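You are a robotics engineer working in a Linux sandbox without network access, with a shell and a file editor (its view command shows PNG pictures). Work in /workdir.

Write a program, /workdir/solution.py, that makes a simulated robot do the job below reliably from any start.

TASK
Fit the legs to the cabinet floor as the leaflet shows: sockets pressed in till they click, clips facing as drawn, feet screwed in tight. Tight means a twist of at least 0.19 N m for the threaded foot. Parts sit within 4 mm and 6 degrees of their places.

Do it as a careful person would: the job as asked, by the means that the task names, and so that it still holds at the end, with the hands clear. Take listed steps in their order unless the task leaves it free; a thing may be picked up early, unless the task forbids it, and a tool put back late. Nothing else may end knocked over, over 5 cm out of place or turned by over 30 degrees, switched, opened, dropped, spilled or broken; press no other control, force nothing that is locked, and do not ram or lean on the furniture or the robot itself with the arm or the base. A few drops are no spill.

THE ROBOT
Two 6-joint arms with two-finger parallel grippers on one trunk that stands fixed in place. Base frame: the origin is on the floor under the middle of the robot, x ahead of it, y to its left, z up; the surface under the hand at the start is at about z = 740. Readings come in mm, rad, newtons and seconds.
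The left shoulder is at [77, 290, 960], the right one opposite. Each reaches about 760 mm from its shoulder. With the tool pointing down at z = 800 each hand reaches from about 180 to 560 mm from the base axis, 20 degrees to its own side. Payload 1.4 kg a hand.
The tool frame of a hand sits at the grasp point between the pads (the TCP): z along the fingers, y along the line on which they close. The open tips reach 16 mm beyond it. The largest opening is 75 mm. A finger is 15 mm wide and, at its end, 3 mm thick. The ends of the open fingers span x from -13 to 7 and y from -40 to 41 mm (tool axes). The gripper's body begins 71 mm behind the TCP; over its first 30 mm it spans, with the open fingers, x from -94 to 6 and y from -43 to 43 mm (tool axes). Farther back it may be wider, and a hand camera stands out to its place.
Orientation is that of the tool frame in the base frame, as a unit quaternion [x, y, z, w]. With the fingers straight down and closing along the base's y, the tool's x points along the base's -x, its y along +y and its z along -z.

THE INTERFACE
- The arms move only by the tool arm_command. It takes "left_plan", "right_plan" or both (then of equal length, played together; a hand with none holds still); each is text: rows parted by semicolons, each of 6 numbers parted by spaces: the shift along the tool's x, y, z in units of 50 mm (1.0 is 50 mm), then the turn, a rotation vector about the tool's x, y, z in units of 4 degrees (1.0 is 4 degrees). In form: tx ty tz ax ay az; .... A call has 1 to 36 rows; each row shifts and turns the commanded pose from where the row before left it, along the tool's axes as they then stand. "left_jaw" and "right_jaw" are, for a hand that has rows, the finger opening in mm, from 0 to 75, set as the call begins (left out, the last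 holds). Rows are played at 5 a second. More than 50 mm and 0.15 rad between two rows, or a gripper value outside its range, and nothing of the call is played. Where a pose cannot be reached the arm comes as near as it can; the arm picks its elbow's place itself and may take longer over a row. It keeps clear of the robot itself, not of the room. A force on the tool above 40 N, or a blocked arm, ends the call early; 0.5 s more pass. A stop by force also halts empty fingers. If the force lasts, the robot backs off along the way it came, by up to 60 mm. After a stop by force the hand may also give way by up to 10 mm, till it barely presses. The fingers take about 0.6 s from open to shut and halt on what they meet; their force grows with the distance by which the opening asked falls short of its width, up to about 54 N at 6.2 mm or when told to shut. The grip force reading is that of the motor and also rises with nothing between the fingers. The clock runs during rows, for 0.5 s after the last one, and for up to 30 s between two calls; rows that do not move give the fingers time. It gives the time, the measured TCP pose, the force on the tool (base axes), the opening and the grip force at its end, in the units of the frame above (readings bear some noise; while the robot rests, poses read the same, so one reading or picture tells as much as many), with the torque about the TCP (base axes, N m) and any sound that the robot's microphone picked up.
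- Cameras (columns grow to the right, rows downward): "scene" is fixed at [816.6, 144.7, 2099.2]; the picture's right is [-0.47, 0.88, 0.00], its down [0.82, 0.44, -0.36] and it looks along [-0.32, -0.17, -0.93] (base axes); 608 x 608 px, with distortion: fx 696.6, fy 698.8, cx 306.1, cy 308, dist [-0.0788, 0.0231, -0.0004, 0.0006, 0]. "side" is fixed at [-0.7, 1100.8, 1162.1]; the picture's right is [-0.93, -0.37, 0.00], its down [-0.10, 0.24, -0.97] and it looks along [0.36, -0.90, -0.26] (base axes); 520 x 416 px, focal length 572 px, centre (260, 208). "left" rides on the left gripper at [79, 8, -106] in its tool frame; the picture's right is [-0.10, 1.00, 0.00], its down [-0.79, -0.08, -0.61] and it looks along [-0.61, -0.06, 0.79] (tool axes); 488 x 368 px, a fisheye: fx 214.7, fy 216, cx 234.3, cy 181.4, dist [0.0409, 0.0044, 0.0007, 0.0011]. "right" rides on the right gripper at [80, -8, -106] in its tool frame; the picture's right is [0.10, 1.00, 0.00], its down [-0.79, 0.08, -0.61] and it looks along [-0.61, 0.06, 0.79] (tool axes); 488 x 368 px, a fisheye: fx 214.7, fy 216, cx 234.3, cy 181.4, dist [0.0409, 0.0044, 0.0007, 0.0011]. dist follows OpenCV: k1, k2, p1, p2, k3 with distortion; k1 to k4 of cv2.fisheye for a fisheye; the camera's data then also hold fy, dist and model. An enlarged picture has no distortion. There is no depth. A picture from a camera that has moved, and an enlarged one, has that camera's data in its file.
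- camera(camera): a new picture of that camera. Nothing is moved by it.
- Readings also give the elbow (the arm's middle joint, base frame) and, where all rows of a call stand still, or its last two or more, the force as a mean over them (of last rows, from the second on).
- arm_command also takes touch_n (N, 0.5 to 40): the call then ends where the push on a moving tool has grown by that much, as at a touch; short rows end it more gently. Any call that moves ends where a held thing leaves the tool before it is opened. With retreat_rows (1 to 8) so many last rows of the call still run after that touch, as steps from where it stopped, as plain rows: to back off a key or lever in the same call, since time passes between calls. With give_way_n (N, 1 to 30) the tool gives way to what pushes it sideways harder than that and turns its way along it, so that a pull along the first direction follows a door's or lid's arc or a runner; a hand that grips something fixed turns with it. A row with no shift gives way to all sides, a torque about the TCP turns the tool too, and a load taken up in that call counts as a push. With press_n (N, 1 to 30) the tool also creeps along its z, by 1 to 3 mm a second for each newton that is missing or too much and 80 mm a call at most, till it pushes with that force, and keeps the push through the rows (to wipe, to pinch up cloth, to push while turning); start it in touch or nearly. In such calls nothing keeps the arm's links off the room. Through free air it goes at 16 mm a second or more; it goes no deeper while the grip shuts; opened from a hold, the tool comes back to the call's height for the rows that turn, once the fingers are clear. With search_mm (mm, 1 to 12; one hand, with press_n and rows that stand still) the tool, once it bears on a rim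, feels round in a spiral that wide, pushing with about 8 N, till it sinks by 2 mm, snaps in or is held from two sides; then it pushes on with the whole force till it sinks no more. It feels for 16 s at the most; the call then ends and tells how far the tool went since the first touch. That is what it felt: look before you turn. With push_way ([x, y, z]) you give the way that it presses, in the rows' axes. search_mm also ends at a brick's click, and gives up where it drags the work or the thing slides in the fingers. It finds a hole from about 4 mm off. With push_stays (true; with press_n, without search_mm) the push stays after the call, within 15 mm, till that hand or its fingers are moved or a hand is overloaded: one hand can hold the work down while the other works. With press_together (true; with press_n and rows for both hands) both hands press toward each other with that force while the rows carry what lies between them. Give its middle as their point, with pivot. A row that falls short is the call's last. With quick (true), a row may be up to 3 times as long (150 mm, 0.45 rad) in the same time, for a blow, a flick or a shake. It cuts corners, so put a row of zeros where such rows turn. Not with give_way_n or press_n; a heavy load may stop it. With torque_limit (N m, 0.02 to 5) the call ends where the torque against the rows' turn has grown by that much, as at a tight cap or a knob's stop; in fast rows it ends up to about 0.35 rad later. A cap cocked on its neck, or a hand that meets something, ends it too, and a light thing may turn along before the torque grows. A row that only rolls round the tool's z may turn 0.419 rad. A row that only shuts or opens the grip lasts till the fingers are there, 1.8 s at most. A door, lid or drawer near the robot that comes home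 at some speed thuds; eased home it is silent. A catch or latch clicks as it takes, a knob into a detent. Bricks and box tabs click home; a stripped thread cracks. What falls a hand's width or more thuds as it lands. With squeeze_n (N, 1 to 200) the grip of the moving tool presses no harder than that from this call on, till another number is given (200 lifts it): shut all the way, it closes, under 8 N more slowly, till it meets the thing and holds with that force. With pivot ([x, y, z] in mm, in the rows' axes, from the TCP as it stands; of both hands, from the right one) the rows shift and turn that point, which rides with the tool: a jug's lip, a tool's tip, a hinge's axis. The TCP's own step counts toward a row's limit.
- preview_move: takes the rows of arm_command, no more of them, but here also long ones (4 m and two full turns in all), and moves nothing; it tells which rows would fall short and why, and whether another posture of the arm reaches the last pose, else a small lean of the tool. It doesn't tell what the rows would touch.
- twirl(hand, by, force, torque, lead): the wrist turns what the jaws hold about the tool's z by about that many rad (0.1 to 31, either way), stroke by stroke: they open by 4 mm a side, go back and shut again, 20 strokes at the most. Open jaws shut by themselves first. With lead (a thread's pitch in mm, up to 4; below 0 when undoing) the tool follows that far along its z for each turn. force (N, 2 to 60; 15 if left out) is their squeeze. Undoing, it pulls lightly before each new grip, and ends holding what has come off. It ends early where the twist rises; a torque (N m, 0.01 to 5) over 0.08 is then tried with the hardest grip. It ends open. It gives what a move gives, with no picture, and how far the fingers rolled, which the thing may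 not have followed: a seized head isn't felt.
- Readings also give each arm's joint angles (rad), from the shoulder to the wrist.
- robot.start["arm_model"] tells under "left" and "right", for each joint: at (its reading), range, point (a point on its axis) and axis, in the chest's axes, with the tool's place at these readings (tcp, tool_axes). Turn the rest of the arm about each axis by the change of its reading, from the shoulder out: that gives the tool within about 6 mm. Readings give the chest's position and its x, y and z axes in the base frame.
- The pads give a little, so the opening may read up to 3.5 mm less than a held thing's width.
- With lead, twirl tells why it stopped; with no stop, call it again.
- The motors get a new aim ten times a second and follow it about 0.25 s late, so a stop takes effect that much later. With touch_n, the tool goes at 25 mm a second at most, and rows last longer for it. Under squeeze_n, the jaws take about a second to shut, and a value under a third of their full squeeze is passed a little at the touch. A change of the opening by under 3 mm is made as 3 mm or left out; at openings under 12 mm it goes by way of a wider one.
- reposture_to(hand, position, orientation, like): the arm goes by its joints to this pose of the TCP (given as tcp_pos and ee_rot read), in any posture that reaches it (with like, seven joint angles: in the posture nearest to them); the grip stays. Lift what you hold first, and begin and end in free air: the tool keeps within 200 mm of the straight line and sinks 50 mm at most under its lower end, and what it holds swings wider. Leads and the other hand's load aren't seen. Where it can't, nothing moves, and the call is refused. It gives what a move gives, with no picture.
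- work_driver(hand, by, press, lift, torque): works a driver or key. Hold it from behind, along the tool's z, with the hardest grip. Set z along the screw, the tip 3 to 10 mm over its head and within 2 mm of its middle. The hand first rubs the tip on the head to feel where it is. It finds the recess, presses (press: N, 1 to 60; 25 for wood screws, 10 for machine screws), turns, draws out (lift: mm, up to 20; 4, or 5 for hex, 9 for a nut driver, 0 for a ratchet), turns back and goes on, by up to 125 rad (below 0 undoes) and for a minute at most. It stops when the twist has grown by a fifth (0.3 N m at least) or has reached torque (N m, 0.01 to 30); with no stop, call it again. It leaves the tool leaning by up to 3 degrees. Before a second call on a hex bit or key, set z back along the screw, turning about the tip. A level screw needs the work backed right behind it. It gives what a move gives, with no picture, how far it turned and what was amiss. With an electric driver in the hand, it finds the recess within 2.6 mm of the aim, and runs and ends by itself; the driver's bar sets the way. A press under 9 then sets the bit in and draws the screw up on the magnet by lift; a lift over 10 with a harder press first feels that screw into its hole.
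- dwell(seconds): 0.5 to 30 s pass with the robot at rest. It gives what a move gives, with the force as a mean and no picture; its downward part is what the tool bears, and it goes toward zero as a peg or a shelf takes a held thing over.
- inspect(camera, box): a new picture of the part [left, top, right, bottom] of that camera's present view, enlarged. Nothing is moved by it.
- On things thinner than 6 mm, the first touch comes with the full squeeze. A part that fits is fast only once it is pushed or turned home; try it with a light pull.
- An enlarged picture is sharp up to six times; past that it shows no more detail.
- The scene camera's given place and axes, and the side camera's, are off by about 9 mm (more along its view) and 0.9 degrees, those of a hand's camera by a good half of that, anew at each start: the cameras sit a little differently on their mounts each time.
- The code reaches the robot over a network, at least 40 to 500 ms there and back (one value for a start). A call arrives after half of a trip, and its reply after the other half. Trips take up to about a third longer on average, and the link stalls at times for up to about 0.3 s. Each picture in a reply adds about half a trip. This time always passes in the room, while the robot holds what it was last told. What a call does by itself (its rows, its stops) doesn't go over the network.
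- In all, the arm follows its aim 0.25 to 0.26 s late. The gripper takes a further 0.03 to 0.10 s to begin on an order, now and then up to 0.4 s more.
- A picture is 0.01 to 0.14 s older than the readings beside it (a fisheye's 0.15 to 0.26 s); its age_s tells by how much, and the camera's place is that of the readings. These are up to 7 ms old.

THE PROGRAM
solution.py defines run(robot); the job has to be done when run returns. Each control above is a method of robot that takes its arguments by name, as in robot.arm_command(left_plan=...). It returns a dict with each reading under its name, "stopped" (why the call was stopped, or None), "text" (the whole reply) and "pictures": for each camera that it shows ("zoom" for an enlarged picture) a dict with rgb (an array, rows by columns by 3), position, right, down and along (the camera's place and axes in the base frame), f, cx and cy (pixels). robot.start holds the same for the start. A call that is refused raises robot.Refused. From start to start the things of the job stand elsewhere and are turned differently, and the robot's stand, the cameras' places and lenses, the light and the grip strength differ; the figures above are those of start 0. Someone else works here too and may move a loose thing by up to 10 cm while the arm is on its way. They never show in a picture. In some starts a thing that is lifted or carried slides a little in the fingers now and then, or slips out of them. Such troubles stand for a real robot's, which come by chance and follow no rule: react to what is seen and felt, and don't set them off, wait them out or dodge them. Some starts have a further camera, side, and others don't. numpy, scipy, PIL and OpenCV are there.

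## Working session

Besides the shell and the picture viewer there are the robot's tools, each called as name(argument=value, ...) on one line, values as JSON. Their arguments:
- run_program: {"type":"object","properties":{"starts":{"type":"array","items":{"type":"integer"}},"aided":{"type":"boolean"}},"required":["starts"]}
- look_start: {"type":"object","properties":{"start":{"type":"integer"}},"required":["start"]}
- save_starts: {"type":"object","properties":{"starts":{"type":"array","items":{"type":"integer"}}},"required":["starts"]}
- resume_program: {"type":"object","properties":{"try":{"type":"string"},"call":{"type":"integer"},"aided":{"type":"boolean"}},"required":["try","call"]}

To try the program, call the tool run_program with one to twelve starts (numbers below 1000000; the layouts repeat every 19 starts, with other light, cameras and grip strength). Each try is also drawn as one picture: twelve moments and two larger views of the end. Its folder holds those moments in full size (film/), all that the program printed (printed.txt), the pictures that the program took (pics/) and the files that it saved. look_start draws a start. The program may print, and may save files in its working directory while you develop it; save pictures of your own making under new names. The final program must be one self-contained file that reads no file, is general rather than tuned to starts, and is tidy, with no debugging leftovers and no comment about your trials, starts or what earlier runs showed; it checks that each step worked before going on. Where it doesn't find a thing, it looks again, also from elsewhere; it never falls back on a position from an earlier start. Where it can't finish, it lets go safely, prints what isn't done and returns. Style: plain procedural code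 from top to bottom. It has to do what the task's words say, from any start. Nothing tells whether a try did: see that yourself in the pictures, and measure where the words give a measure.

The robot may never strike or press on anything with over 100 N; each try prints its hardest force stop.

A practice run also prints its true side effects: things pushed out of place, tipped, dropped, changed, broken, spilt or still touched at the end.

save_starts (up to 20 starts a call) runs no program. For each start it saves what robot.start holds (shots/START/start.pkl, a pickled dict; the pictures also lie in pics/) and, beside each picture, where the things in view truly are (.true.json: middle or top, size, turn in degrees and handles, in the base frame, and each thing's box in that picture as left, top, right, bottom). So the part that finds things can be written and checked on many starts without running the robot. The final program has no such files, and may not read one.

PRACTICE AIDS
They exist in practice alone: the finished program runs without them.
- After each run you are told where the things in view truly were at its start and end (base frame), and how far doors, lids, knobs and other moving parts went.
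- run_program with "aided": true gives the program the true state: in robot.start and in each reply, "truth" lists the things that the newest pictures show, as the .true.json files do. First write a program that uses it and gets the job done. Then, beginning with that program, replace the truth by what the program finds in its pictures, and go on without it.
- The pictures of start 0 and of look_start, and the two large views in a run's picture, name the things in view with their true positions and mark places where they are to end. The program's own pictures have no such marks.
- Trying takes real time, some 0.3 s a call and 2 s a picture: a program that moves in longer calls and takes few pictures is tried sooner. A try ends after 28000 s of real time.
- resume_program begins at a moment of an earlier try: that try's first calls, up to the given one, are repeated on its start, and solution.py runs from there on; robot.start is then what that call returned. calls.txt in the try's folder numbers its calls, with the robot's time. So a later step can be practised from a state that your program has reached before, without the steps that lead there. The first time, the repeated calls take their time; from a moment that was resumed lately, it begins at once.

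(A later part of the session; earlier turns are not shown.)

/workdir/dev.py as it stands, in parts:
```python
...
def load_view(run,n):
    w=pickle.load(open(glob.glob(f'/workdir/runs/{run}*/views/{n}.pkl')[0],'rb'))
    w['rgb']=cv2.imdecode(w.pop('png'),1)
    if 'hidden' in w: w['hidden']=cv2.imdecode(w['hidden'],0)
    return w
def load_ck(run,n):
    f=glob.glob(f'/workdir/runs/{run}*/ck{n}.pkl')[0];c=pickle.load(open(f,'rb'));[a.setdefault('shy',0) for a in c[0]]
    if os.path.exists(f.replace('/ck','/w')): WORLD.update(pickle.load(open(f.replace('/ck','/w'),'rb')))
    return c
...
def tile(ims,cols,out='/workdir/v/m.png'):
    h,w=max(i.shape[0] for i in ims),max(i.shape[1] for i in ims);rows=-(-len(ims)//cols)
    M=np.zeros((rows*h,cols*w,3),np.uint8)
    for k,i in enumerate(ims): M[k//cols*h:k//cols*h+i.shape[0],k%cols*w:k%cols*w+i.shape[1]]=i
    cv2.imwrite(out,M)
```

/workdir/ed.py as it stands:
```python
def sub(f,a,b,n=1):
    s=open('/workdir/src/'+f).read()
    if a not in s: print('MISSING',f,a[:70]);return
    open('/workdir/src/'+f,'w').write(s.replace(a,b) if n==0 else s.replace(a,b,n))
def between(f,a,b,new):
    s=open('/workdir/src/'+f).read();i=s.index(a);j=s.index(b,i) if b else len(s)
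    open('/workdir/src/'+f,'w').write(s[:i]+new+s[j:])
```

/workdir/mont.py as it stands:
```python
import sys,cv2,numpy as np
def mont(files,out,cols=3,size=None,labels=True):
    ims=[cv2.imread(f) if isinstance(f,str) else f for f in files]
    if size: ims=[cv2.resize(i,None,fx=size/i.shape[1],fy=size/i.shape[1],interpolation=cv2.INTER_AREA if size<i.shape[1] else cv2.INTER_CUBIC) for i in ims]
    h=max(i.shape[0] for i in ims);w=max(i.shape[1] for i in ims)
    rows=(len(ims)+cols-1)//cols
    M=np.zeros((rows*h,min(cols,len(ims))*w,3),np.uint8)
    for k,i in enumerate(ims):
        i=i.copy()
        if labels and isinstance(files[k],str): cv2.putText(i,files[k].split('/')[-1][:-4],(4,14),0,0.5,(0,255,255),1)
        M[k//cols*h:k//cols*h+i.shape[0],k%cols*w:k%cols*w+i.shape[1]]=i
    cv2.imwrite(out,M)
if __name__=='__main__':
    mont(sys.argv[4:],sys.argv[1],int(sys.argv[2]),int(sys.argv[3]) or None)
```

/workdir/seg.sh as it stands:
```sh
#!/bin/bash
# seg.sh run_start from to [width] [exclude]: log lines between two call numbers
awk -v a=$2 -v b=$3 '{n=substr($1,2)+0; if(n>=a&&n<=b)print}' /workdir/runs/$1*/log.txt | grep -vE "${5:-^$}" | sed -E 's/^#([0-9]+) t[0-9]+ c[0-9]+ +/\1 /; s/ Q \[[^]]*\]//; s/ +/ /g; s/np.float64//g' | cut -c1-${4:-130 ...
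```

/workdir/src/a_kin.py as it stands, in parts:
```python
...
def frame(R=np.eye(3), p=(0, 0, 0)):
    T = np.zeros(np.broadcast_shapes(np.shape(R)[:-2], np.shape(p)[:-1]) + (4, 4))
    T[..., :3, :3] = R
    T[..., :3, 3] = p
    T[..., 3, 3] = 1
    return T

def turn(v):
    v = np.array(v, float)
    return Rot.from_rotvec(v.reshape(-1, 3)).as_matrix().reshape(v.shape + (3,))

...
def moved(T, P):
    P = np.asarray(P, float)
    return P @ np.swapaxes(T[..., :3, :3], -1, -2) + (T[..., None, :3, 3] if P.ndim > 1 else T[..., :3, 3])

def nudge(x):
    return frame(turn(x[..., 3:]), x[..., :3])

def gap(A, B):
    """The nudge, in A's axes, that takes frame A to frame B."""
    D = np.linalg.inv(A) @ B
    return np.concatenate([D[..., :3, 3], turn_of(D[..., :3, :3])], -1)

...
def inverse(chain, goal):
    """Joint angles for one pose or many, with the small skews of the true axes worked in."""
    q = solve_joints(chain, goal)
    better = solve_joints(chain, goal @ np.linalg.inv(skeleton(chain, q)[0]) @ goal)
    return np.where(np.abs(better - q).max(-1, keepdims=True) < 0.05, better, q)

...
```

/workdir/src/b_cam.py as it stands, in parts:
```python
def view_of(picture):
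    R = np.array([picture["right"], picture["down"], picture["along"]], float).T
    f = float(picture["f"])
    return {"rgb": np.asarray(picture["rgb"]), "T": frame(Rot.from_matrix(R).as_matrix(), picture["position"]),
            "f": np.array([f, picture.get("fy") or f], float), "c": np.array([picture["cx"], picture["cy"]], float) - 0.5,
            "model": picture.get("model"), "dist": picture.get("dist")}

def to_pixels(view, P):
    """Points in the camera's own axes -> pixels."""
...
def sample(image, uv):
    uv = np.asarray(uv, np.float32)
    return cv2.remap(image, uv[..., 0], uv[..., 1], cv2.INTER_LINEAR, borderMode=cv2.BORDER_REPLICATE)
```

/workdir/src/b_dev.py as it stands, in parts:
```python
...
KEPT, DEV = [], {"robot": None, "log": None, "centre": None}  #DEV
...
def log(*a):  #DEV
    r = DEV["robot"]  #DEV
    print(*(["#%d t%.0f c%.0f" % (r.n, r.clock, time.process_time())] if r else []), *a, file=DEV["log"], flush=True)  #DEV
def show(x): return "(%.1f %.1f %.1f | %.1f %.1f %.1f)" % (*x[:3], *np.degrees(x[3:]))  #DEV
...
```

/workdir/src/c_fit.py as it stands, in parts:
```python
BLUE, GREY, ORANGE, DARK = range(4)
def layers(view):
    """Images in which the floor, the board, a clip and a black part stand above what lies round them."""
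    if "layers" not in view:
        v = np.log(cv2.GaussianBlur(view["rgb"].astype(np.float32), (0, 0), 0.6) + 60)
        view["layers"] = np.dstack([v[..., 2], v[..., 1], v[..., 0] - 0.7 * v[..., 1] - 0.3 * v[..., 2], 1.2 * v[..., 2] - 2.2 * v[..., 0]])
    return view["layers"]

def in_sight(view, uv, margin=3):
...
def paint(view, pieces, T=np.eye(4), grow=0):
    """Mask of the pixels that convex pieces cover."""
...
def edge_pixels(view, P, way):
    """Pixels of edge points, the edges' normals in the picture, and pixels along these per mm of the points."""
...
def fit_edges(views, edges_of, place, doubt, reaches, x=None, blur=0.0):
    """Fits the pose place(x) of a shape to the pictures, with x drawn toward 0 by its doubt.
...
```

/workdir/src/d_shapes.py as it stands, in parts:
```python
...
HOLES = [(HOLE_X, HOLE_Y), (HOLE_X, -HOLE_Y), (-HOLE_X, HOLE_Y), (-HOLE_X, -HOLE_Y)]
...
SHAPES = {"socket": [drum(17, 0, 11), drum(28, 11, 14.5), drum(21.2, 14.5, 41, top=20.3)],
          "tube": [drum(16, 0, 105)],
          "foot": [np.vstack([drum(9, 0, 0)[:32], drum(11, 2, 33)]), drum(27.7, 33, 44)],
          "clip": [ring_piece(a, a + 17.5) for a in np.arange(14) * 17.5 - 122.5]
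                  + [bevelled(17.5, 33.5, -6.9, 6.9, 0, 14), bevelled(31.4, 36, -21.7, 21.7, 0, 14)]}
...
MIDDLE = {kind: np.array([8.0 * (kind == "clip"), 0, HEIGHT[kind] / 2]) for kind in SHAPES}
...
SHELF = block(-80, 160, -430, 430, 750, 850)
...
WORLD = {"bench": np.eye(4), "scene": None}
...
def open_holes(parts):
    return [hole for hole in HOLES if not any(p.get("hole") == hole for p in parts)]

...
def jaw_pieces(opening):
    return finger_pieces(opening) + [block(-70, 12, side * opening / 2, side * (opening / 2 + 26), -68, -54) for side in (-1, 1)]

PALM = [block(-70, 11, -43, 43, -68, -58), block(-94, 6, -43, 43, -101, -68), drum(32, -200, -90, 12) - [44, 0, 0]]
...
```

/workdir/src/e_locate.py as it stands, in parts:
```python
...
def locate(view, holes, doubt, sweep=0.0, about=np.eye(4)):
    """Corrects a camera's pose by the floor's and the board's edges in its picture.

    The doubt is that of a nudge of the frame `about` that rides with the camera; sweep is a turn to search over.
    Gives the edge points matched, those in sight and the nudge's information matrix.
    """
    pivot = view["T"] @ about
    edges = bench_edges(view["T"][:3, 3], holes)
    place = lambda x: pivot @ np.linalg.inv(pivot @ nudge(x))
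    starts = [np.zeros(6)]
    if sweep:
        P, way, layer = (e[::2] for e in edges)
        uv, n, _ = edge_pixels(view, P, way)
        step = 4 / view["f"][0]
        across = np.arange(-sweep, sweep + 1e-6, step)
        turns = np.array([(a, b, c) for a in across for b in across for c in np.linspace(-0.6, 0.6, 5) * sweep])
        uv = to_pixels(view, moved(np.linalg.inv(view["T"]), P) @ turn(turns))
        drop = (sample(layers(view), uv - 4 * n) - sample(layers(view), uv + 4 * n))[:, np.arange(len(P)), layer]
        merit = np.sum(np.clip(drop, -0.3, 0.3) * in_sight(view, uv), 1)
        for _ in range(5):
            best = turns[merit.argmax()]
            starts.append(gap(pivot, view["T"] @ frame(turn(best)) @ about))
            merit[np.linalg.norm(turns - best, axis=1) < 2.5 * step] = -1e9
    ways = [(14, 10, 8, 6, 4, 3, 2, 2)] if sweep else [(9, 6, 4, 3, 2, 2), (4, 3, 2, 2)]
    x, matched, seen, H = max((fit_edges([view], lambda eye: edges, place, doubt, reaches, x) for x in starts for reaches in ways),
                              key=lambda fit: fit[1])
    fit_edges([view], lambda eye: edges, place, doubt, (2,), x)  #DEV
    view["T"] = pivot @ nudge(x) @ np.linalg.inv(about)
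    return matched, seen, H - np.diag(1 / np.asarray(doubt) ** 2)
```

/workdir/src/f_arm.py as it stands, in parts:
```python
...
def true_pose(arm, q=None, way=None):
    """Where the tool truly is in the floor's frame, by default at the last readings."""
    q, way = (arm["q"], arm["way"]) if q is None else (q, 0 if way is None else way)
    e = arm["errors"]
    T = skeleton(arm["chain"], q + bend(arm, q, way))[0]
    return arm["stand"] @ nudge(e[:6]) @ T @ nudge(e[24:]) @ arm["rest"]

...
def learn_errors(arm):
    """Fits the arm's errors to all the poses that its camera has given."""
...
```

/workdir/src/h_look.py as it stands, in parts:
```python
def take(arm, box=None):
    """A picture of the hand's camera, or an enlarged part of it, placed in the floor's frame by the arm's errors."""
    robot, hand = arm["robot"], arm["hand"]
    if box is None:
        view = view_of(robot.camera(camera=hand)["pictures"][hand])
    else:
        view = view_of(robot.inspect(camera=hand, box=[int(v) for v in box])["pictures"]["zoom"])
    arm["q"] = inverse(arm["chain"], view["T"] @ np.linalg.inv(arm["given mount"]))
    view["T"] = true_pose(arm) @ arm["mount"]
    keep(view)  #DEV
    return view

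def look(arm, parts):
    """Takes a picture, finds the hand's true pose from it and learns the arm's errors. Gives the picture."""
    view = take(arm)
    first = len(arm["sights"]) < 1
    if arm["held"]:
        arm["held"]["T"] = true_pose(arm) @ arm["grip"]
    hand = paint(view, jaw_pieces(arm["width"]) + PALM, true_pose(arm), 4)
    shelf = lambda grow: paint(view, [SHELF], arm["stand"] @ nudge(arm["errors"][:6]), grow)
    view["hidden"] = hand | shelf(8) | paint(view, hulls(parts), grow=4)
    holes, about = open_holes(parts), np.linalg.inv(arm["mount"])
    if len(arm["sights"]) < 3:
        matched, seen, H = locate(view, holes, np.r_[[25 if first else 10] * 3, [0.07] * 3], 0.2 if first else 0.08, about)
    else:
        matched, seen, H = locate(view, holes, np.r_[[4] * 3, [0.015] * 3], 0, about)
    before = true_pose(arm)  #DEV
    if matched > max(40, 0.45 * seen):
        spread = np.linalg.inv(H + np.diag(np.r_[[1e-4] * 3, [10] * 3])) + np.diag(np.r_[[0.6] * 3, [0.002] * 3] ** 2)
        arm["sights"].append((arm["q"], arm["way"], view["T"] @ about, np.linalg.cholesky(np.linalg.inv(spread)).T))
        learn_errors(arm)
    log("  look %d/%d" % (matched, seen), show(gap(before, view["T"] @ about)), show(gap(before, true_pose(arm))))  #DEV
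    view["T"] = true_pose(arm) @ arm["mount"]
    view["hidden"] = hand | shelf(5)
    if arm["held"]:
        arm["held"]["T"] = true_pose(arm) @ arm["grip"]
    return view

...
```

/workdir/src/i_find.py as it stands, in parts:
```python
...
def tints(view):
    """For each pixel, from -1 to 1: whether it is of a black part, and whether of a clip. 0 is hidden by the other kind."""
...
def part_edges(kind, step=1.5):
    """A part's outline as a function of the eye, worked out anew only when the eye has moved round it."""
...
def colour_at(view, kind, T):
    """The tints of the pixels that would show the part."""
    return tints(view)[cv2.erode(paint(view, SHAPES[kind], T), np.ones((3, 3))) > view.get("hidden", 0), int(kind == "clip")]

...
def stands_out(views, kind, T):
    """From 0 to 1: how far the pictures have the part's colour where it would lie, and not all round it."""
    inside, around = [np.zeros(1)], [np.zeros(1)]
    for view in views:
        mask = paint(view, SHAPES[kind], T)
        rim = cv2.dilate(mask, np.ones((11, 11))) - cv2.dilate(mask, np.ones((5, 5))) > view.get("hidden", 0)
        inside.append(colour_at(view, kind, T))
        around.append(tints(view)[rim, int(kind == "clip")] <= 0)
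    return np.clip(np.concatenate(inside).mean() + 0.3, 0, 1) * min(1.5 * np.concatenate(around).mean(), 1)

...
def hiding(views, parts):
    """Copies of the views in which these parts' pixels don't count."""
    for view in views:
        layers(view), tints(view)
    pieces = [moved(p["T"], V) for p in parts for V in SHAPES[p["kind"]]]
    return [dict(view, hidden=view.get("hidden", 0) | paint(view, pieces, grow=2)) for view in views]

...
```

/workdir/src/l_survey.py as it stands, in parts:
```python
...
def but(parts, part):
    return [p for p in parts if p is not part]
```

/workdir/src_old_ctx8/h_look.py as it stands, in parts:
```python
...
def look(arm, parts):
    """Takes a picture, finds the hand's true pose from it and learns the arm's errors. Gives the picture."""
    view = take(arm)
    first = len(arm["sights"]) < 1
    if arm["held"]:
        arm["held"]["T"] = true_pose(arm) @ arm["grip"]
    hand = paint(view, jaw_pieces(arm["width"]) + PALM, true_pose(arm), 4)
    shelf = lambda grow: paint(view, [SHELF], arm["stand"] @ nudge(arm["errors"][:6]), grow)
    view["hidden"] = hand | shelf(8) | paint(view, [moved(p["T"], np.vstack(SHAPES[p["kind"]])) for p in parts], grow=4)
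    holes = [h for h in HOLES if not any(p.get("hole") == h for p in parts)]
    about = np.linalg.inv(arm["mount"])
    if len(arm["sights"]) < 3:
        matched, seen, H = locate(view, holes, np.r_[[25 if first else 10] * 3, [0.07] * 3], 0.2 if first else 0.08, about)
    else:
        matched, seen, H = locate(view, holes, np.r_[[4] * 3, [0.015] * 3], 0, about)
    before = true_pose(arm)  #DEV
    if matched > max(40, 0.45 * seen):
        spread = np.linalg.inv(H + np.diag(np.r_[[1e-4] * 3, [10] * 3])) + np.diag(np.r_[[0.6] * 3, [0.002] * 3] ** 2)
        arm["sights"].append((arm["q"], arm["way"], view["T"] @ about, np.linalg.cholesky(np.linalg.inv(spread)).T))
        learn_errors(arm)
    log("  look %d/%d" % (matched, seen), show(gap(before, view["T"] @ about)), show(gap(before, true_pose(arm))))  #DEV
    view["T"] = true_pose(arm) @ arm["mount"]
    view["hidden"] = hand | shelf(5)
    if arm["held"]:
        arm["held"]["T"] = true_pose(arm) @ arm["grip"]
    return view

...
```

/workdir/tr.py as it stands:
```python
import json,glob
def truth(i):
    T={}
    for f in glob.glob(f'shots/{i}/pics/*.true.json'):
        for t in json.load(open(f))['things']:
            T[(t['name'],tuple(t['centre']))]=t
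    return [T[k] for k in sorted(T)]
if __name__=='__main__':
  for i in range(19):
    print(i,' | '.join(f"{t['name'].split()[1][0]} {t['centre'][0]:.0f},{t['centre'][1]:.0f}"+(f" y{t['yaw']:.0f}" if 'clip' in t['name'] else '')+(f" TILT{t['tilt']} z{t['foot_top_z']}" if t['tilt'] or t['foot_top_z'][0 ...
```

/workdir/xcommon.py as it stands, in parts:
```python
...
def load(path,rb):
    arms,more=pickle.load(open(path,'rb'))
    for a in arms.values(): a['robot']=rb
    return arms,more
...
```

View /workdir/v/m.png

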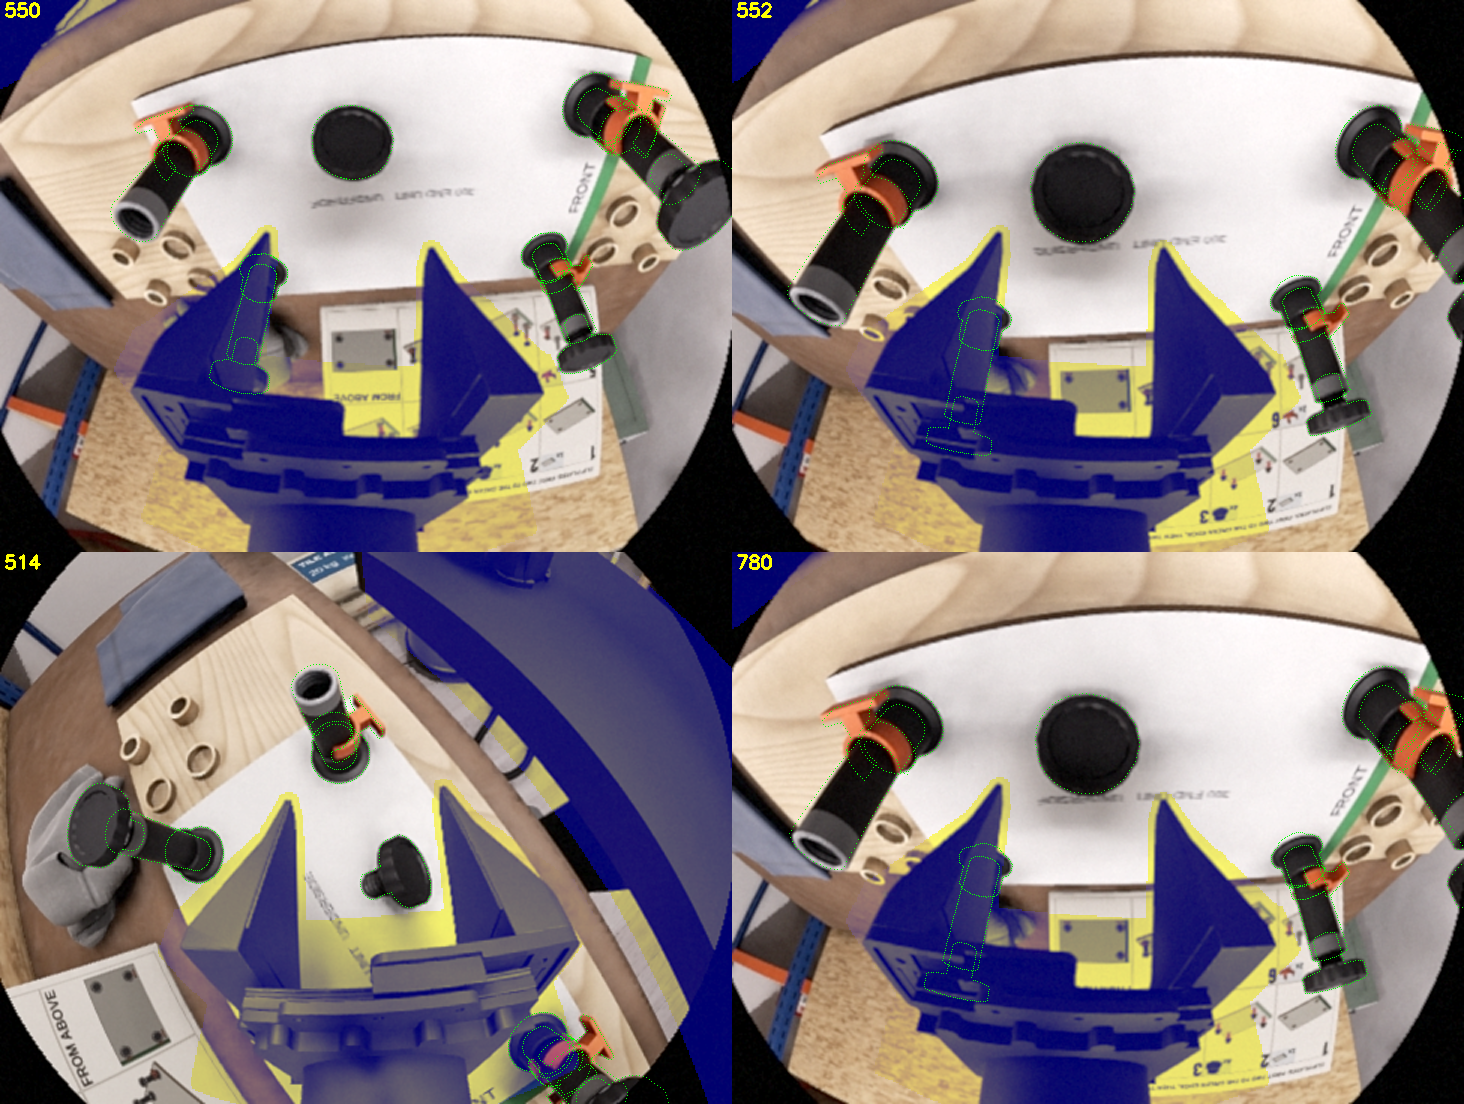

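```bash
cd /workdir; cat > an64.py <<'E'
from dev import *
def parts_of(run,ck,ns,kind='foot'):
    arms,parts,_,_=load_ck(run,ck);part=[p for p in parts if p['kind']==kind and not p.get('hole')][0];ims=[]
    for n in ns:
        v=load_view(run,n);views=hiding([v],but(parts,part));T=part['T']
        at=frame(p=moved(T,MIDDLE[kind]));place=lambda x: at@nudge(x)@np.linalg.inv(at)@T
        x,m,s,_=fit_edges(views,part_edges(kind),place,np.maximum([4,4,.7,0,0,.15],1e-4),(9,6,4,3,2,2),None,0.4)
        view=views[0];mask=paint(view,SHAPES[kind],place(x));rim=cv2.dilate(mask,np.ones((11,11)))-cv2.dilate(mask,np.ones((5,5)))>view.get('hidden',0)
        print(n,m,s,'inside %.2f'%colour_at(view,kind,place(x)).mean(),'around %.2f'%(tints(view)[rim,0]<=0).mean(),'so %.2f'%stands_out(views,kind,place(x)),np.median(v['rgb'][rim],0),np.median(v['rgb'][mask>0],0))
        ims.append(np.repeat((127*(tints(view)[...,:1]+1)).astype(np.uint8),3,2))
    return ims
tile(parts_of('058_start181',546,[550,552,514,780]),2)
E
python3 an64.py
```

```text
550 121 122 inside 1.00 around 0.52 so 0.78 [193. 185. 185.] [20. 18. 19.]
552 115 116 inside 1.00 around 0.07 so 0.11 [164. 156. 155.] [17. 15. 16.]
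514 98 125 inside 1.00 around 0.69 so 1.00 [219. 213. 212.] [26. 23. 24.]
780 113 116 inside 1.00 around 0.04 so 0.06 [162.  153.  151.5] [16. 14. 16.]
```

View /workdir/v/m.png

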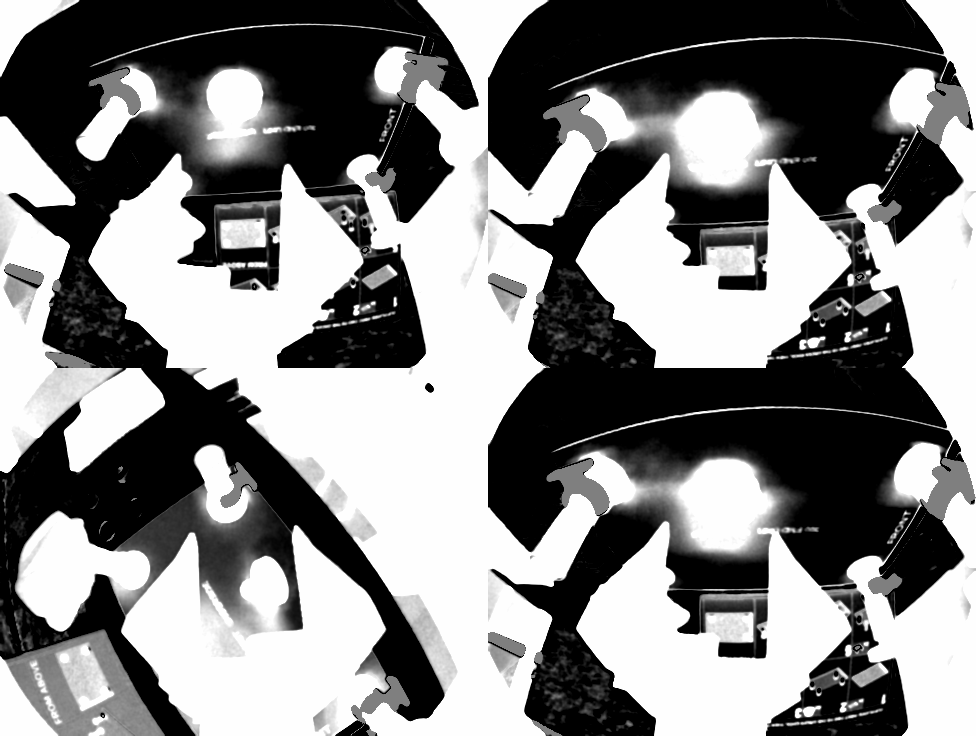

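```bash
cd /workdir; python3 - <<'E'
from ed import *
sub('i_find.py','''    """From 0 to 1: how far the pictures have the part's colour where it would lie, and not all round it."""''','''    """From 0 to 1: how far the pictures have the part's colour where it would lie, and not all round it, but for its shadow."""''')
sub('i_find.py','''        inside.append(colour_at(view, kind, T))
        around.append(tints(view)[rim, int(kind == "clip")] <= 0)
''','''        grey = layers(view)[..., GREY]
        lighter = kind != "clip" and mask.any() and grey[rim] > np.median(grey[mask > 0]) + 0.7
        inside.append(colour_at(view, kind, T))
        around.append((tints(view)[rim, int(kind == "clip")] <= 0) | lighter)
''')
E
python3 an64.py; cat t7.py; cat t6.py | head -40; grep -n "SETBACK\|REFUSED\|STOP in" runs/058_start173/log.txt runs/058_start177/log.txt | cut -c1-300
```

```text
550 121 122 inside 1.00 around 0.52 so 1.00 [193. 185. 185.] [20. 18. 19.]
552 115 116 inside 1.00 around 0.07 so 1.00 [164. 156. 155.] [17. 15. 16.]
514 98 125 inside 1.00 around 0.69 so 1.00 [219. 213. 212.] [26. 23. 24.]
780 113 116 inside 1.00 around 0.04 so 1.00 [162.  153.  151.5] [16. 14. 16.]
# t7.py run-glob... : finder on the first survey of each run
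from dev import *
import sys,re,os
def first_survey(d,rounds=1):
    L=open(d+'/log.txt').read();ends=sorted({int(n) for n in re.findall(r'#(\d+) \S+ \S+ +found',L)})
    ck=int(re.search(r'CHECKPOINT (\d+)',L)[1]);end=[e for e in ends if e<=ck][:rounds][-1]
    ns=sorted(n for n in(int(f[:-4]) for f in os.listdir(d+'/views')) if n<=end)
    V=[load_view(d.split('/')[-1],n) for n in ns]
    skip={k for i,v in enumerate(V) if v['model']!='fisheye' and v['T'][2,3]<1500 for k in(i-2,i-1,i)}
    V=[v for i,v in enumerate(V) if i not in skip]
    sc=[v for v in V if v['T'][2,3]>1500][-3:]
    return sc+[v for v in V if v['T'][2,3]<1500]
def judge(F,i):
    err=[];msg=[];P=[true_part(t,centre(i)) for t in truth(i%19)]
    for p in P:
        cen=lambda f:moved(f['T'],[13*(f['kind']=='clip'),0,HEIGHT[f['kind']]/2])
        c=[f for f in F if f['kind']==p['kind'] and np.linalg.norm(cen(f)-p['centre'])<12]
        if not c: msg.append(('MISS',p['kind'],p['centre']));continue
        f=c[0];f['ok']=1;tilt=np.degrees(np.arccos(f['T'][2,2]))
        err.append((np.linalg.norm(cen(f)-p['centre']),f['share'],f['merit']))
        if abs(tilt-p['tilt'])>4 or f['share']<0.5 or err[-1][0]>3.5: msg.append((p['kind'],p['centre'],'e%.1f tilt'%err[-1][0],p['tilt'],round(tilt),f['rivals'],round(f['share'],2)))
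    for f in F:
        if 'ok' not in f: msg.append(('FALSE',f['kind'],middle(f).round(),f['rivals'],round(f['share'],2)))
    e=np.array(err);print(i,len(F),'err %.1f %.1f share %.2f..%.2f merit %.2f'%(e[:,0].mean(),e[:,0].max(),e[:,1].min(),e[:,1].max(),e[:,2].min()))
    for x in msg: print('   ',*x,flush=True)
if __name__=='__main__':
    for d in sorted(sum((glob.glob('/workdir/runs/'+a+'*') for a in sys.argv[1:]),[])):
        judge(find_parts(first_survey(d),[]),int(d.split('start')[1]))
from dev import *
import sys,io,contextlib,os
class R: pass
JOB=[('socket',h,759,0,25) for h in HOLES]+[('tube',h,774,0,40) for h in HOLES]+[('clip',HOLES[0],800,90,92),('clip',HOLES[2],800,90,92),('clip',HOLES[2],814,180,80),('clip',HOLES[3],800,180,92)]+[('foot',h,861,0,32) for h in HOLES]
for i in [int(a) for a in sys.argv[1:]]:
    rb=R();rb.start=pickle.load(open(f'shots/{i}/start.pkl','rb'));S=frame(p=-centre(i))
    arms=[make_arm(rb,h,S) for h in('left','right')]
    parts=[true_part(t,centre(i)) for t in truth(i)]
    if any(p['tilt']>2 for p in parts):
        n=next(k for k in SETS+[0] if k%19==i or k==0)
        if n:
            if not os.path.exists(f'/tmp/f{n}.pkl'):
                V=survey_data(n)[0];pickle.dump(find_parts([v for k,v in V.items() if k!='scene'],[]),open(f'/tmp/f{n}.pkl','wb'))
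            F=pickle.load(open(f'/tmp/f{n}.pkl','rb'))
        for p in parts:
            if p['tilt']>2: p['T']=min(F,key=lambda f:np.linalg.norm(middle(f)-p['centre']))['T'] if n else resting('foot',(0,180),0,*p['centre'][:2])
            if p['tilt']==90:
                print('tube axis',p['T'][:3,2])
                if os.environ.get('FLIP'): p['T']=p['T']@frame(turn([0,np.pi,0]),[0,0,105])
    out=[];t0=time.time()
    for kind,hole,z,yaw,rise in JOB:
        goal=frame(turn(np.radians(yaw)*UP),[*hole,z]);leg=[p for p in parts if p.get('hole')==hole]
        for n in range(5):
            with contextlib.redirect_stdout(io.StringIO()) as f: m=plan_move(arms,parts,[p for p in parts if p['kind']==kind and 'hole' not in p],goal,rise,leg)
            if m is None: out.append(kind[0]+'-NONE');break
            arm,part,tool,g,st=m
            out.append('%s%s%.0f/%s'%(kind[0],arm['hand'][0].upper(),np.degrees(np.arccos(min(1,-tool[2,2]))),f.getvalue().split()[1][:-2])+('>[%d,%d t%.0f]'%(*st[0][:2,3],np.degrees(np.arccos(st[0][2,2].clip(-1,1)))) if st is not None else ''))
            if st is None: part.update(T=goal,hole=hole);break
            part['T']=st[1]
    print(i,'%.0fs'%(time.time()-t0),' '.join(out),flush=True)
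runs/058_start173/log.txt:347:#324 t541 c28 SETBACK a foot is no longer where it was 
runs/058_start173/log.txt:952:#1044 t2056 c55 SETBACK a foot isn't rightly between the fingers 
runs/058_start173/log.txt:1148:#1303 t2539 c75 SETBACK there is no clear way for the arm 
runs/058_start177/log.txt:61:#51 t91 c15 SETBACK a socket is no longer where it was 
runs/058_start177/log.txt:182:#142 t288 c46 STOP in command stopped (left hand): the arm was blocked; the commanded pose is now the measured one
```

```bash
cd /workdir; (timeout 560 python3 t7.py 058_start17 058_start18[012] > /tmp/t7a.txt 2>&1 &) ; ./seg.sh 058_start173 1020 1056 190 "floor" | head -40; ./seg.sh 058_start173 1285 1315 190 "floor" | head -40; ./seg.sh 058_start177 134 148 190 "floor" | head -30
```

```text
1021 LEG twisted c(6 13 z797 t12 y155) t(0 0 z774 t0 y-154) f(0 0 z849 t0 y170)
1024 lean l [ 94.9 165.8 891.5] F [-1.9, -0.8, 24.4] w 54.0 
1025 STOP stopped in row 7 (left hand): the arm was blocked; the commanded pose is now the measured one []
1025 tight 90 1.1 23 -0.13 l [ 95.2 161.6 897.9] F [5.2, -2.6, 9.1] w 54.0 : the arm was blocked; the commanded pose is now the measured one 
1026 relieved l [ 95.5 160.1 900.4] F [-2.1, 1.1, 0.4] w 54.0 
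1028 LEG twisted c(6 12 z796 t16 y155) t(0 0 z774 t0 y-163) f(0 0 z849 t0 y147)
1031 lean l [ 75.8 150. 882.7] F [-0.4, 5.9, 18.8] w 54.2 
1032 STOP stopped in row 9 (left hand): the arm was blocked; the commanded pose is now the measured one []
1032 tight -90 3.8 23 -0.14 l [ 77.5 150.7 886.3] F [2.0, -1.4, 7.4] w 54.2 : the arm was blocked; the commanded pose is now the measured one 
1033 relieved l [ 79.2 151.9 888.5] F [0.0, 0.5, 1.8] w 54.2 
1035 LEG twisted c(12 8 z796 t16 y123) t(0 0 z774 t0 y166) f(0 0 z849 t0 y114)
1038 lean l [105.7 142.9 904.8] F [-5.2, 2.2, 24.6] w 55.0 
1039 STOP stopped in row 1 (left hand): the arm was blocked; the commanded pose is now the measured one []
1039 tight 0 3.1 23 0.09 l [105.5 144.3 894.5] F [-2.1, 0.6, 1.6] w 55.0 : the arm was blocked; the commanded pose is now the measured one 
1040 relieved l [100.9 147.5 892.5] F [-1.0, 0.9, 0.1] w 55.0 
1042 LEG twisted c(12 8 z796 t14 y125) t(1 -1 z774 t1 y166) f(1 -1 z849 t1 y114)
1044 SETBACK a foot isn't rightly between the fingers 
1045 relieved l [ 94. 152.1 906.9] F [-4.6, 4.8, 0.6] w 0.0 
1048 CHECKPOINT 1048 done 19
1049 strokes (85.0, 160.0) left 13 pitch 20
1053 look 125/141 (1.5 -0.2 -1.0 | 0.0 0.0 0.1) (0.6 -0.0 -0.2 | -0.0 0.0 0.1)
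1054 settle 0.2 [-0. -3. -5. -4. 0. 2.]
1055 down -0.9 l [ 85.1 159.2 887.1] F [7.76, -5.86, 1.17] w 75.0 
1286 LEG left c(0 12 z800 t0 y179) c(-12 0 z814 t0 y-90) t(0 0 z774 t0 y-63) f(0 0 z849 t0 y-19)
1289 look 291/298 (-0.2 0.9 0.3 | -0.1 0.1 -0.1) (-0.2 0.8 0.2 | -0.0 0.0 -0.1)
1290 socket [-0.36 -0.04 0.37] 86 86
1290 CLIP 1290 (-1.3 0.9 -0.2 | 0.5 -0.5 -0.2) 100 140 [ 23. -174. 144.]
1292 look 186/206 (0.9 -0.0 0.0 | 0.1 -0.0 -0.0) (0.5 -0.2 -0.1 | 0.1 -0.0 0.0)
1293 socket [ 0.09 -0.27 0.46] 95 96
1293 CLIP 1293 (-1.1 0.4 -0.1 | 1.9 -0.3 -1.7) 134 145 [ 62. -164. 146.]
1294 LEG seen c(0 12 z800 t0 y179) c(-12 0 z814 t0 y-90) t(0 0 z774 t0 y-63) f(0 0 z849 t0 y-19)
1294 CHECKPOINT 1294 done 20
1301 look 175/177 (-0.9 1.2 -0.0 | 0.2 0.2 0.1) (-0.3 1.1 0.2 | 0.1 -0.0 0.1)
1302 socket [-0.18 0.42 0.78] 81 81
1302 CLIP 1302 (0.2 -0.0 -0.4 | 2.6 12.0 -72.1) 190 263 [106. -23. 194.]
1303 LEG seen c(-4 14 z796 t13 y-163) t(1 1 z774 t0 y-120) f(1 1 z849 t0 y-81)
1303 plan 16.6 6
1303 RUB (-85.0, -160.0) 800.0 right 10 x [-0.23 0.88 0.42] z [-0.16 0.39 -0.91] o 75 depth 3.0,0.5 drop 5.6 (0.2 -0.0 -0.4 | 2.6 12.0 -72.1)
1303 SETBACK there is no clear way for the arm 
1304 relieved r [-28.3 -67.3 854.4] F [-0.2, -1.1, 0.9] w 74.5 
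1307 CHECKPOINT 1307 done 20
1313 look 175/180 (1.8 0.0 0.2 | -0.1 0.0 0.1) (1.4 -0.0 0.1 | -0.1 0.0 0.0)
1314 socket [-0.07 -0.11 0.39] 113 114
1314 CLIP 1314 (0.1 0.3 -0.2 | 2.3 12.0 -73.0) 131 158 [ -12. -109. 135.]
1315 LEG seen c(-4 14 z796 t13 y-163) t(1 1 z774 t0 y-120) f(1 1 z849 t0 y-81)
1315 plan 20.6 6
1315 RUB (-85.0, -160.0) 800.0 right 10 x [-0.23 0.88 0.42] z [-0.16 0.39 -0.91] o 75 depth 2.2,1.5 drop 5.5 (0.1 0.3 -0.2 | 2.3 12.0 -73.0)
134 settle 1.2 [0. 1. 3. 0. 2. 1.]
135 settle 0.5 [-1. -1. 1. 0. 2. 3.]
136 look 182/192 (0.1 0.3 -0.2 | 0.1 0.2 -0.0) (0.1 0.2 -0.2 | 0.1 0.1 0.0)
136 truth hover socket [ 84. 160. 796.] est-truth [ 0.4 0.7 -0.2] tilt 0/0.1 yaw 5.0 [775.0, 817.0]
137 touch 8.7 l [ 85.9 158.4 800.8] F [-0.1, -0.87, 3.36] w 40.1 
138 look 173/183 (0.1 -0.1 -0.6 | 0.2 0.0 -0.0) (0.1 -0.2 -0.3 | 0.1 -0.0 0.0)
139 truth touch socket [ 85. 160. 789.] est-truth [-0.1 0.1 -0.3] tilt 0/0.3 yaw 5.0 [768.0, 809.0]
140 push 16 l [ 85. 159.6 788.6] F [-0.68, -0.31, 16.82] w 40.1 ['heard: snap']
141 push 28 l [ 80. 161.5 779.7] F [-4.24, 1.29, 27.37] w 40.1 
142 STOP in command stopped (left hand): the arm was blocked; the commanded pose is now the measured one
142 relieved l [ 85.4 157.8 791. ] F [0.6, 1.4, 5.3] w 40.1 was blocked; the commanded pose is now the measured one ['stopped (left hand): the arm was blocked; the commanded pose is now the 
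142 eased l [ 85.4 157.8 791. ] F [0.6, 1.4, 5.3] w 40.1 was blocked; the commanded pose is now the measured one ['stopped (left hand): the arm was blocked; the commanded pose is now the mea
143 truth seated socket [ 85. 160. 779.] est-truth [ 0.5 -0.6 -0.6] tilt 0/0.2 yaw 5.0 [759.0, 800.0]
144 relieved l [ 85.8 157. 792.3] F [0.4, -0.2, 1.4] w 40.1 
147 look 209/212 (-0.7 0.2 0.7 | -0.0 0.1 -0.0) (-0.5 0.2 0.6 | -0.0 0.0 0.0)
147 truth DONE socket [ 85. 160. 780.] est-truth [ 0. 0. -0.5] tilt 0/0.0 yaw 5.0 [759.0, 800.0]
147 CHECKPOINT 147 done 1
148 plan 5.3
148 MOVE ('socket', (85.0, -160.0), 0, 0) right [-120. -272. 772.] pitch 5 w 41 
```

```bash
cd /workdir; ls runs/058_start186/ | head -5; ls runs/058_start186/pics | head -24; ls runs/058_start186/pics | wc -l; head -c 600 runs/058_start186/pics/$(ls runs/058_start186/pics | grep json | sed -n 8p); echo; head -30 runs/058_start186/log.txt | cut -c1-150; head -14 runs/058_start186/calls.txt | cut -c1-150; df -h /workdir | tail -1
```

```text
calls.txt
ck1039.pkl
ck104.pkl
ck1145.pkl
ck1253.pkl
000_left.json
000_left.png
000_right.json
000_right.png
000_scene.json
000_scene.png
000_side.json
000_side.png
006_scene.json
006_scene.png
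007_zoom.json
007_zoom.png
008_zoom.json
008_zoom.png
009_zoom.json
009_zoom.png
010_zoom.json
010_zoom.png
011_zoom.json
011_zoom.png
014_left.json
014_left.png
016_left.json
016_left.png
1192
{"position": [226.1, -405.6, 2127.5], "right": [0.9921, -0.1255, 0.0], "down": [-0.121, -0.9567, -0.2648], "along": [0.0332, 0.2627, -0.9643], "f": 1627.7, "cx": 219.2, "cy": 706.7, "age_s": 0.1}
#5 t10 c1 scene 613 641
#6 t10 c1   floor (-0.0 -0.1 0.0 | 0.0 0.0 0.0) 388 388 [0.06 0.06]
#7 t10 c1   floor (-0.0 -0.0 0.0 | 0.0 0.0 0.0) 388 388 [0.06 0.06]
#12 t17 c1   look 171/376 (1.4 17.3 2.1 | -7.6 0.9 -5.7) (1.4 17.3 2.1 | -7.5 0.9 -5.7)
#14 t19 c1   look 162/311 (3.9 15.3 -2.4 | 1.4 0.4 -0.5) (3.2 13.4 -2.2 | 1.3 0.5 -0.4)
#15 t19 c2   seat (2.4 -4.4 5.7 | 0.0 0.0 -0.0) 227 264
#18 t22 c2   look 358/390 (7.5 11.4 -6.5 | 6.7 -2.5 1.1) (1.0 2.7 -1.6 | 1.7 -0.6 0.3)
#20 t26 c2   look 75/224 (2.0 1.0 5.4 | 0.8 0.5 1.0) (-0.0 0.0 0.0 | -0.0 -0.0 -0.0)
#22 t29 c2   look 74/391 (2.4 0.2 -6.1 | 0.6 -0.2 -0.1) (-0.0 0.0 0.0 | -0.0 -0.0 -0.0)
#24 t32 c2   look 67/392 (4.2 0.3 -6.8 | 1.4 0.4 1.4) (-0.0 0.0 0.0 | -0.0 0.0 0.0)
#26 t35 c2   look 42/228 (8.0 0.5 -2.8 | -0.2 0.7 -0.6) (0.0 0.0 0.0 | 0.0 -0.0 -0.0)
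#29 t44 c2   look 357/405 (-24.8 38.3 -2.5 | 0.9 -1.8 -0.5) (-24.8 38.3 -2.5 | 0.9 -1.8 -0.5)
#31 t46 c2   look 234/304 (1.5 0.1 -0.4 | 0.2 -0.0 -0.1) (1.4 0.0 -0.4 | 0.1 -0.0 -0.1)
#32 t46 c3   seat (5.5 1.1 5.0 | -0.1 0.1 0.1) 224 262
#35 t49 c3   look 333/377 (-0.9 1.5 -0.0 | -0.1 -0.4 0.1) (-1.1 1.3 -0.1 | -0.1 -0.4 0.1)
#37 t53 c3   look 225/235 (0.2 -2.1 -0.7 | -0.2 0.0 -0.2) (0.1 -1.9 -0.5 | -0.2 0.0 -0.1)
#39 t56 c3   look 369/416 (0.8 1.2 -0.6 | -0.4 -0.7 0.2) (0.3 1.0 -0.6 | -0.4 -0.5 0.2)
#41 t59 c3   look 235/295 (-0.6 2.2 1.2 | 0.0 -0.4 0.0) (-1.1 1.6 1.0 | -0.1 -0.3 -0.0)
#43 t62 c3   look 206/230 (0.9 -2.0 -0.5 | -0.0 -0.3 -0.1) (0.5 -1.6 -0.5 | 0.0 -0.2 -0.1)
#44 t66 c19  found socket (0, 0) [ -35. -272.  772.] 0.93 [('socket', (0, 0), 0.82, 0.93), ('foot', (0, 180), 0.8, 0.63)]
#44 t66 c19    truth  socket [ -35. -272.  772.] est-truth [-0.1 -0.2  0.5] tilt 0/0.0 yaw -90.0 [752.0, 793.0]
#44 t66 c19  found clip (0, 0) [ -45. -361.  759.] 0.87 [('clip', (0, 0), 0.82, 0.87), ('clip', (90, 0), 0.41, 0.19)]
#44 t66 c19    truth  clip [ -50. -361.  759.] est-truth [ 0.4 -0.6  0. ] tilt 0/0.0 yaw -84.0/-83.9 [752.0, 766.0]
#44 t66 c19  found socket (0, 0) [-120. -272.  772.] 0.91 [('socket', (0, 0), 0.81, 0.91), ('foot', (0, 180), 0.79, 0.72)]
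#44 t66 c19    truth  socket [-120. -272.  772.] est-truth [ 0.  -0.2  0.5] tilt 0/0.0 yaw -90.0 [752.0, 793.0]
#44 t66 c19  found foot (0, 0) [  37. -345.  774.] 0.90 [('foot', (0, 0), 0.76, 0.9), ('socket', (0, 180), 0.73, 0.48)]
#44 t66 c19    truth  foot [  37. -345.  774.] est-truth [-0.4 -0.2 -0. ] tilt 0/0.0 yaw -90.0 [752.0, 796.0]
#44 t66 c19  found clip (0, 0) [-128. -360.  759.] 0.76 [('clip', (0, 0), 0.76, 0.76), ('clip', (0, 90), 0.47, 0.2)]
#44 t66 c19    truth  clip [-133. -360.  759.] est-truth [-0.   0.1 -0. ] tilt 0/0.0 yaw -92.0/-92.2 [752.0, 766.0]
#44 t66 c19  found foot (0, 0) [ 120. -345.  774.] 0.75 [('foot', (0, 0), 0.59, 0.75), ('socket', (0, 180), 0.53, 0.46)]
1 0.8 s reposture_to
2 4.5 s arm_command
3 5.4 s reposture_to
4 9.7 s arm_command
5 9.9 s camera
6 10.6 s inspect
7 10.8 s inspect
8 11.2 s inspect
9 11.4 s inspect
10 11.8 s inspect
11 16.8 s arm_command
12 16.9 s camera
13 18.9 s arm_command
14 19.1 s camera
/dev/vda        252G   20G   62G  25% /
```

```bash
cd /workdir; python3 - <<'E'
from ed import *
between('e_locate.py','''    starts = [np.zeros(6)]
''','''    ways = [''','''    starts = [np.zeros(6)]
    P, way, layer = (e[::2] for e in edges)
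    n = edge_pixels(view, P, way)[1]
    step = 4 / view["f"][0]
    across = np.arange(-sweep, sweep + 1e-6, step)
    turns = np.array([(a, b, c) for a in across for b in across for c in np.linspace(-0.6, 0.6, 5) * sweep])
    for shift in itertools.product((-1.2, 0, 1.2), repeat=2) if sweep else ():
        T = frame(p=[*np.multiply(shift, doubt[:2]), 0]) @ view["T"]
        uv = to_pixels(view, moved(np.linalg.inv(T), P) @ turn(turns))
        drop = (sample(layers(view), uv - 4 * n) - sample(layers(view), uv + 4 * n))[:, np.arange(len(P)), layer]
        merit = np.sum(np.clip(drop, -0.3, 0.3) * in_sight(view, uv), 1)
        for _ in range(2):
            best = turns[merit.argmax()]
            starts.append(gap(pivot, T @ frame(turn(best)) @ about))
            merit[np.linalg.norm(turns - best, axis=1) < 2.5 * step] = -1e9
''')
between('h_look.py','''    holes, about = open_holes(parts)''','''    view["T"] = true_pose(arm) @ arm["mount"]
    view["hidden"] = hand | shelf(5)''','''    about = np.linalg.inv(arm["mount"])
    before = true_pose(arm)  #DEV
    for shift, tilt, sweep, least, share in SEARCHES[(len(arm["sights"]) < 1) + (len(arm["sights"]) < 3):]:
        view["T"] = true_pose(arm) @ arm["mount"]
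        matched, seen, H = locate(view, open_holes(parts), np.r_[[shift] * 3, [tilt] * 3], sweep, about)
        if matched > max(least, share * seen):
            spread = np.linalg.inv(H + np.diag(np.r_[[1e-4] * 3, [10] * 3])) + np.diag(np.r_[[0.6] * 3, [0.002] * 3] ** 2)
            arm["sights"].append((arm["q"], arm["way"], view["T"] @ about, np.linalg.cholesky(np.linalg.inv(spread)).T))
            learn_errors(arm)
            break
        log("  poor %d/%d" % (matched, seen), show(gap(before, view["T"] @ about)))  #DEV
    log("  look %d/%d" % (matched, seen), show(gap(before, view["T"] @ about)), show(gap(before, true_pose(arm))))  #DEV
''')
sub('h_look.py','''    first = len(arm["sights"]) < 1
''','')
sub('h_look.py','''def look(arm, parts):''','''# Ever wider searches for a hand's pose: its doubt in mm and rad, the turn swept, and how many and what share of edge points must match.
SEARCHES = [(4, 0.015, 0, 40, 0.45), (10, 0.07, 0.08, 120, 0.6), (25, 0.07, 0.2, 120, 0.6)]

def look(arm, parts):''')
E
cat > an65.py <<'E'
# first looks offline
from dev import *
import re,sys
rng=np.random.default_rng(int(sys.argv[1]));noise=float(sys.argv[2]);out=[]
def raw(d,n):
    f=glob.glob(d+'/pics/%03d_*.json'%n)[0];p=json.load(open(f));p['rgb']=cv2.imread(f[:-4]+'png')[...,::-1].copy();return view_of(p),f.split('_')[-1][:-5]
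for d in sorted(sum((glob.glob('runs/'+a+'*start*') for a in sys.argv[3:]),[])):
    L=open(d+'/log.txt').read();cks=re.findall(r'CHECKPOINT (\d+)',L)
    if not cks: continue
    arms=load_ck(d[5:],cks[min(len(cks)-1,3)])[0];bench=WORLD['bench'];WORLD['bench']=np.eye(4)
    fs=sorted(glob.glob(d+'/pics/*.json'),key=lambda f:int(os.path.basename(f).split('_')[0]))
    for arm in arms:
        n=next(int(os.path.basename(f).split('_')[0]) for f in fs if f.endswith(arm['hand']+'.json') and '/000_' not in f)
        v,_=raw(d,n);q=inverse(arm['chain'],v['T']@np.linalg.inv(arm['given mount']));arm['rest']=np.eye(4)
        true=np.linalg.inv(bench)@true_pose(arm,q)@arm['mount'];stand=np.linalg.inv(bench)@arm['stand']
        about=np.linalg.inv(arm['given mount']);tool=stand@v['T']@about
        tool=frame(p=rng.normal(size=3)*[12,12,4]*noise)@tool@nudge(np.r_[0,0,0,rng.normal(size=3)*0.025*noise]);v['T']=tool@arm['given mount']
        v['hidden']=paint(v,jaw_pieces(75)+PALM,tool,4)|paint(v,[SHELF],stand,8);t=time.time()
        m,s,H=locate(v,HOLES,np.r_[[25]*3,[0.07]*3],0.2,about);e=gap(true,v['T']);e=np.linalg.norm(e[:3]),np.degrees(np.linalg.norm(e[3:]))
        out.append((m/s,m,*e,time.time()-t))
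        if m/s<0.68 or e[0]>8: print(d[5:],arm['hand'],m,s,'%.2f err %.1f mm %.1f deg'%(m/s,*e),show(gap(tool,true@about)),flush=True)
o=np.array(out);print(len(o),'min',o.min(0),'median',np.median(o,0))
E
python3 an65.py 0 0 058 054 057 041; cat /tmp/t7a.txt | cut -c1-200
```

```text
058_start186 left 316 383 0.83 err 27.4 mm 5.7 deg (0.9 26.5 2.8 | -4.8 1.2 -5.3)
84 min [  0.79 316.     0.17   0.05   0.97] median [  0.9  452.5    0.96   0.16   1.06]
171 16 err 0.6 1.3 share 0.71..0.95 merit 0.44
173 16 err 0.6 1.4 share 0.70..0.92 merit 0.42
176 16 err 0.6 1.0 share 0.71..0.91 merit 0.41
177 16 err 0.6 1.4 share 0.51..0.94 merit 0.35
178 16 err 0.7 1.5 share 0.69..0.94 merit 0.41
179 16 err 0.7 1.5 share 0.71..0.94 merit 0.47
180 16 err 0.6 1.4 share 0.66..0.94 merit 0.42
181 16 err 0.8 2.7 share 0.70..0.94 merit 0.44
182 16 err 0.6 1.2 share 0.71..0.95 merit 0.44
```

```bash
cd /workdir; (python3 an65.py 1 1 058 054 > /tmp/a1.txt &) ; python3 an65.py 2 1.3 057 041; sleep 5; cat /tmp/a1.txt
```

```text
44 min [  0.84 308.     0.19   0.05   1.03] median [  0.9  451.5    0.92   0.15   1.11]
058_start186 left 315 388 0.81 err 27.2 mm 5.7 deg (-10.9 39.1 3.7 | -5.4 1.7 -2.4)
40 min [  0.73 308.     0.33   0.08   1.04] median [  0.9  449.5    0.96   0.2    1.09]
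```

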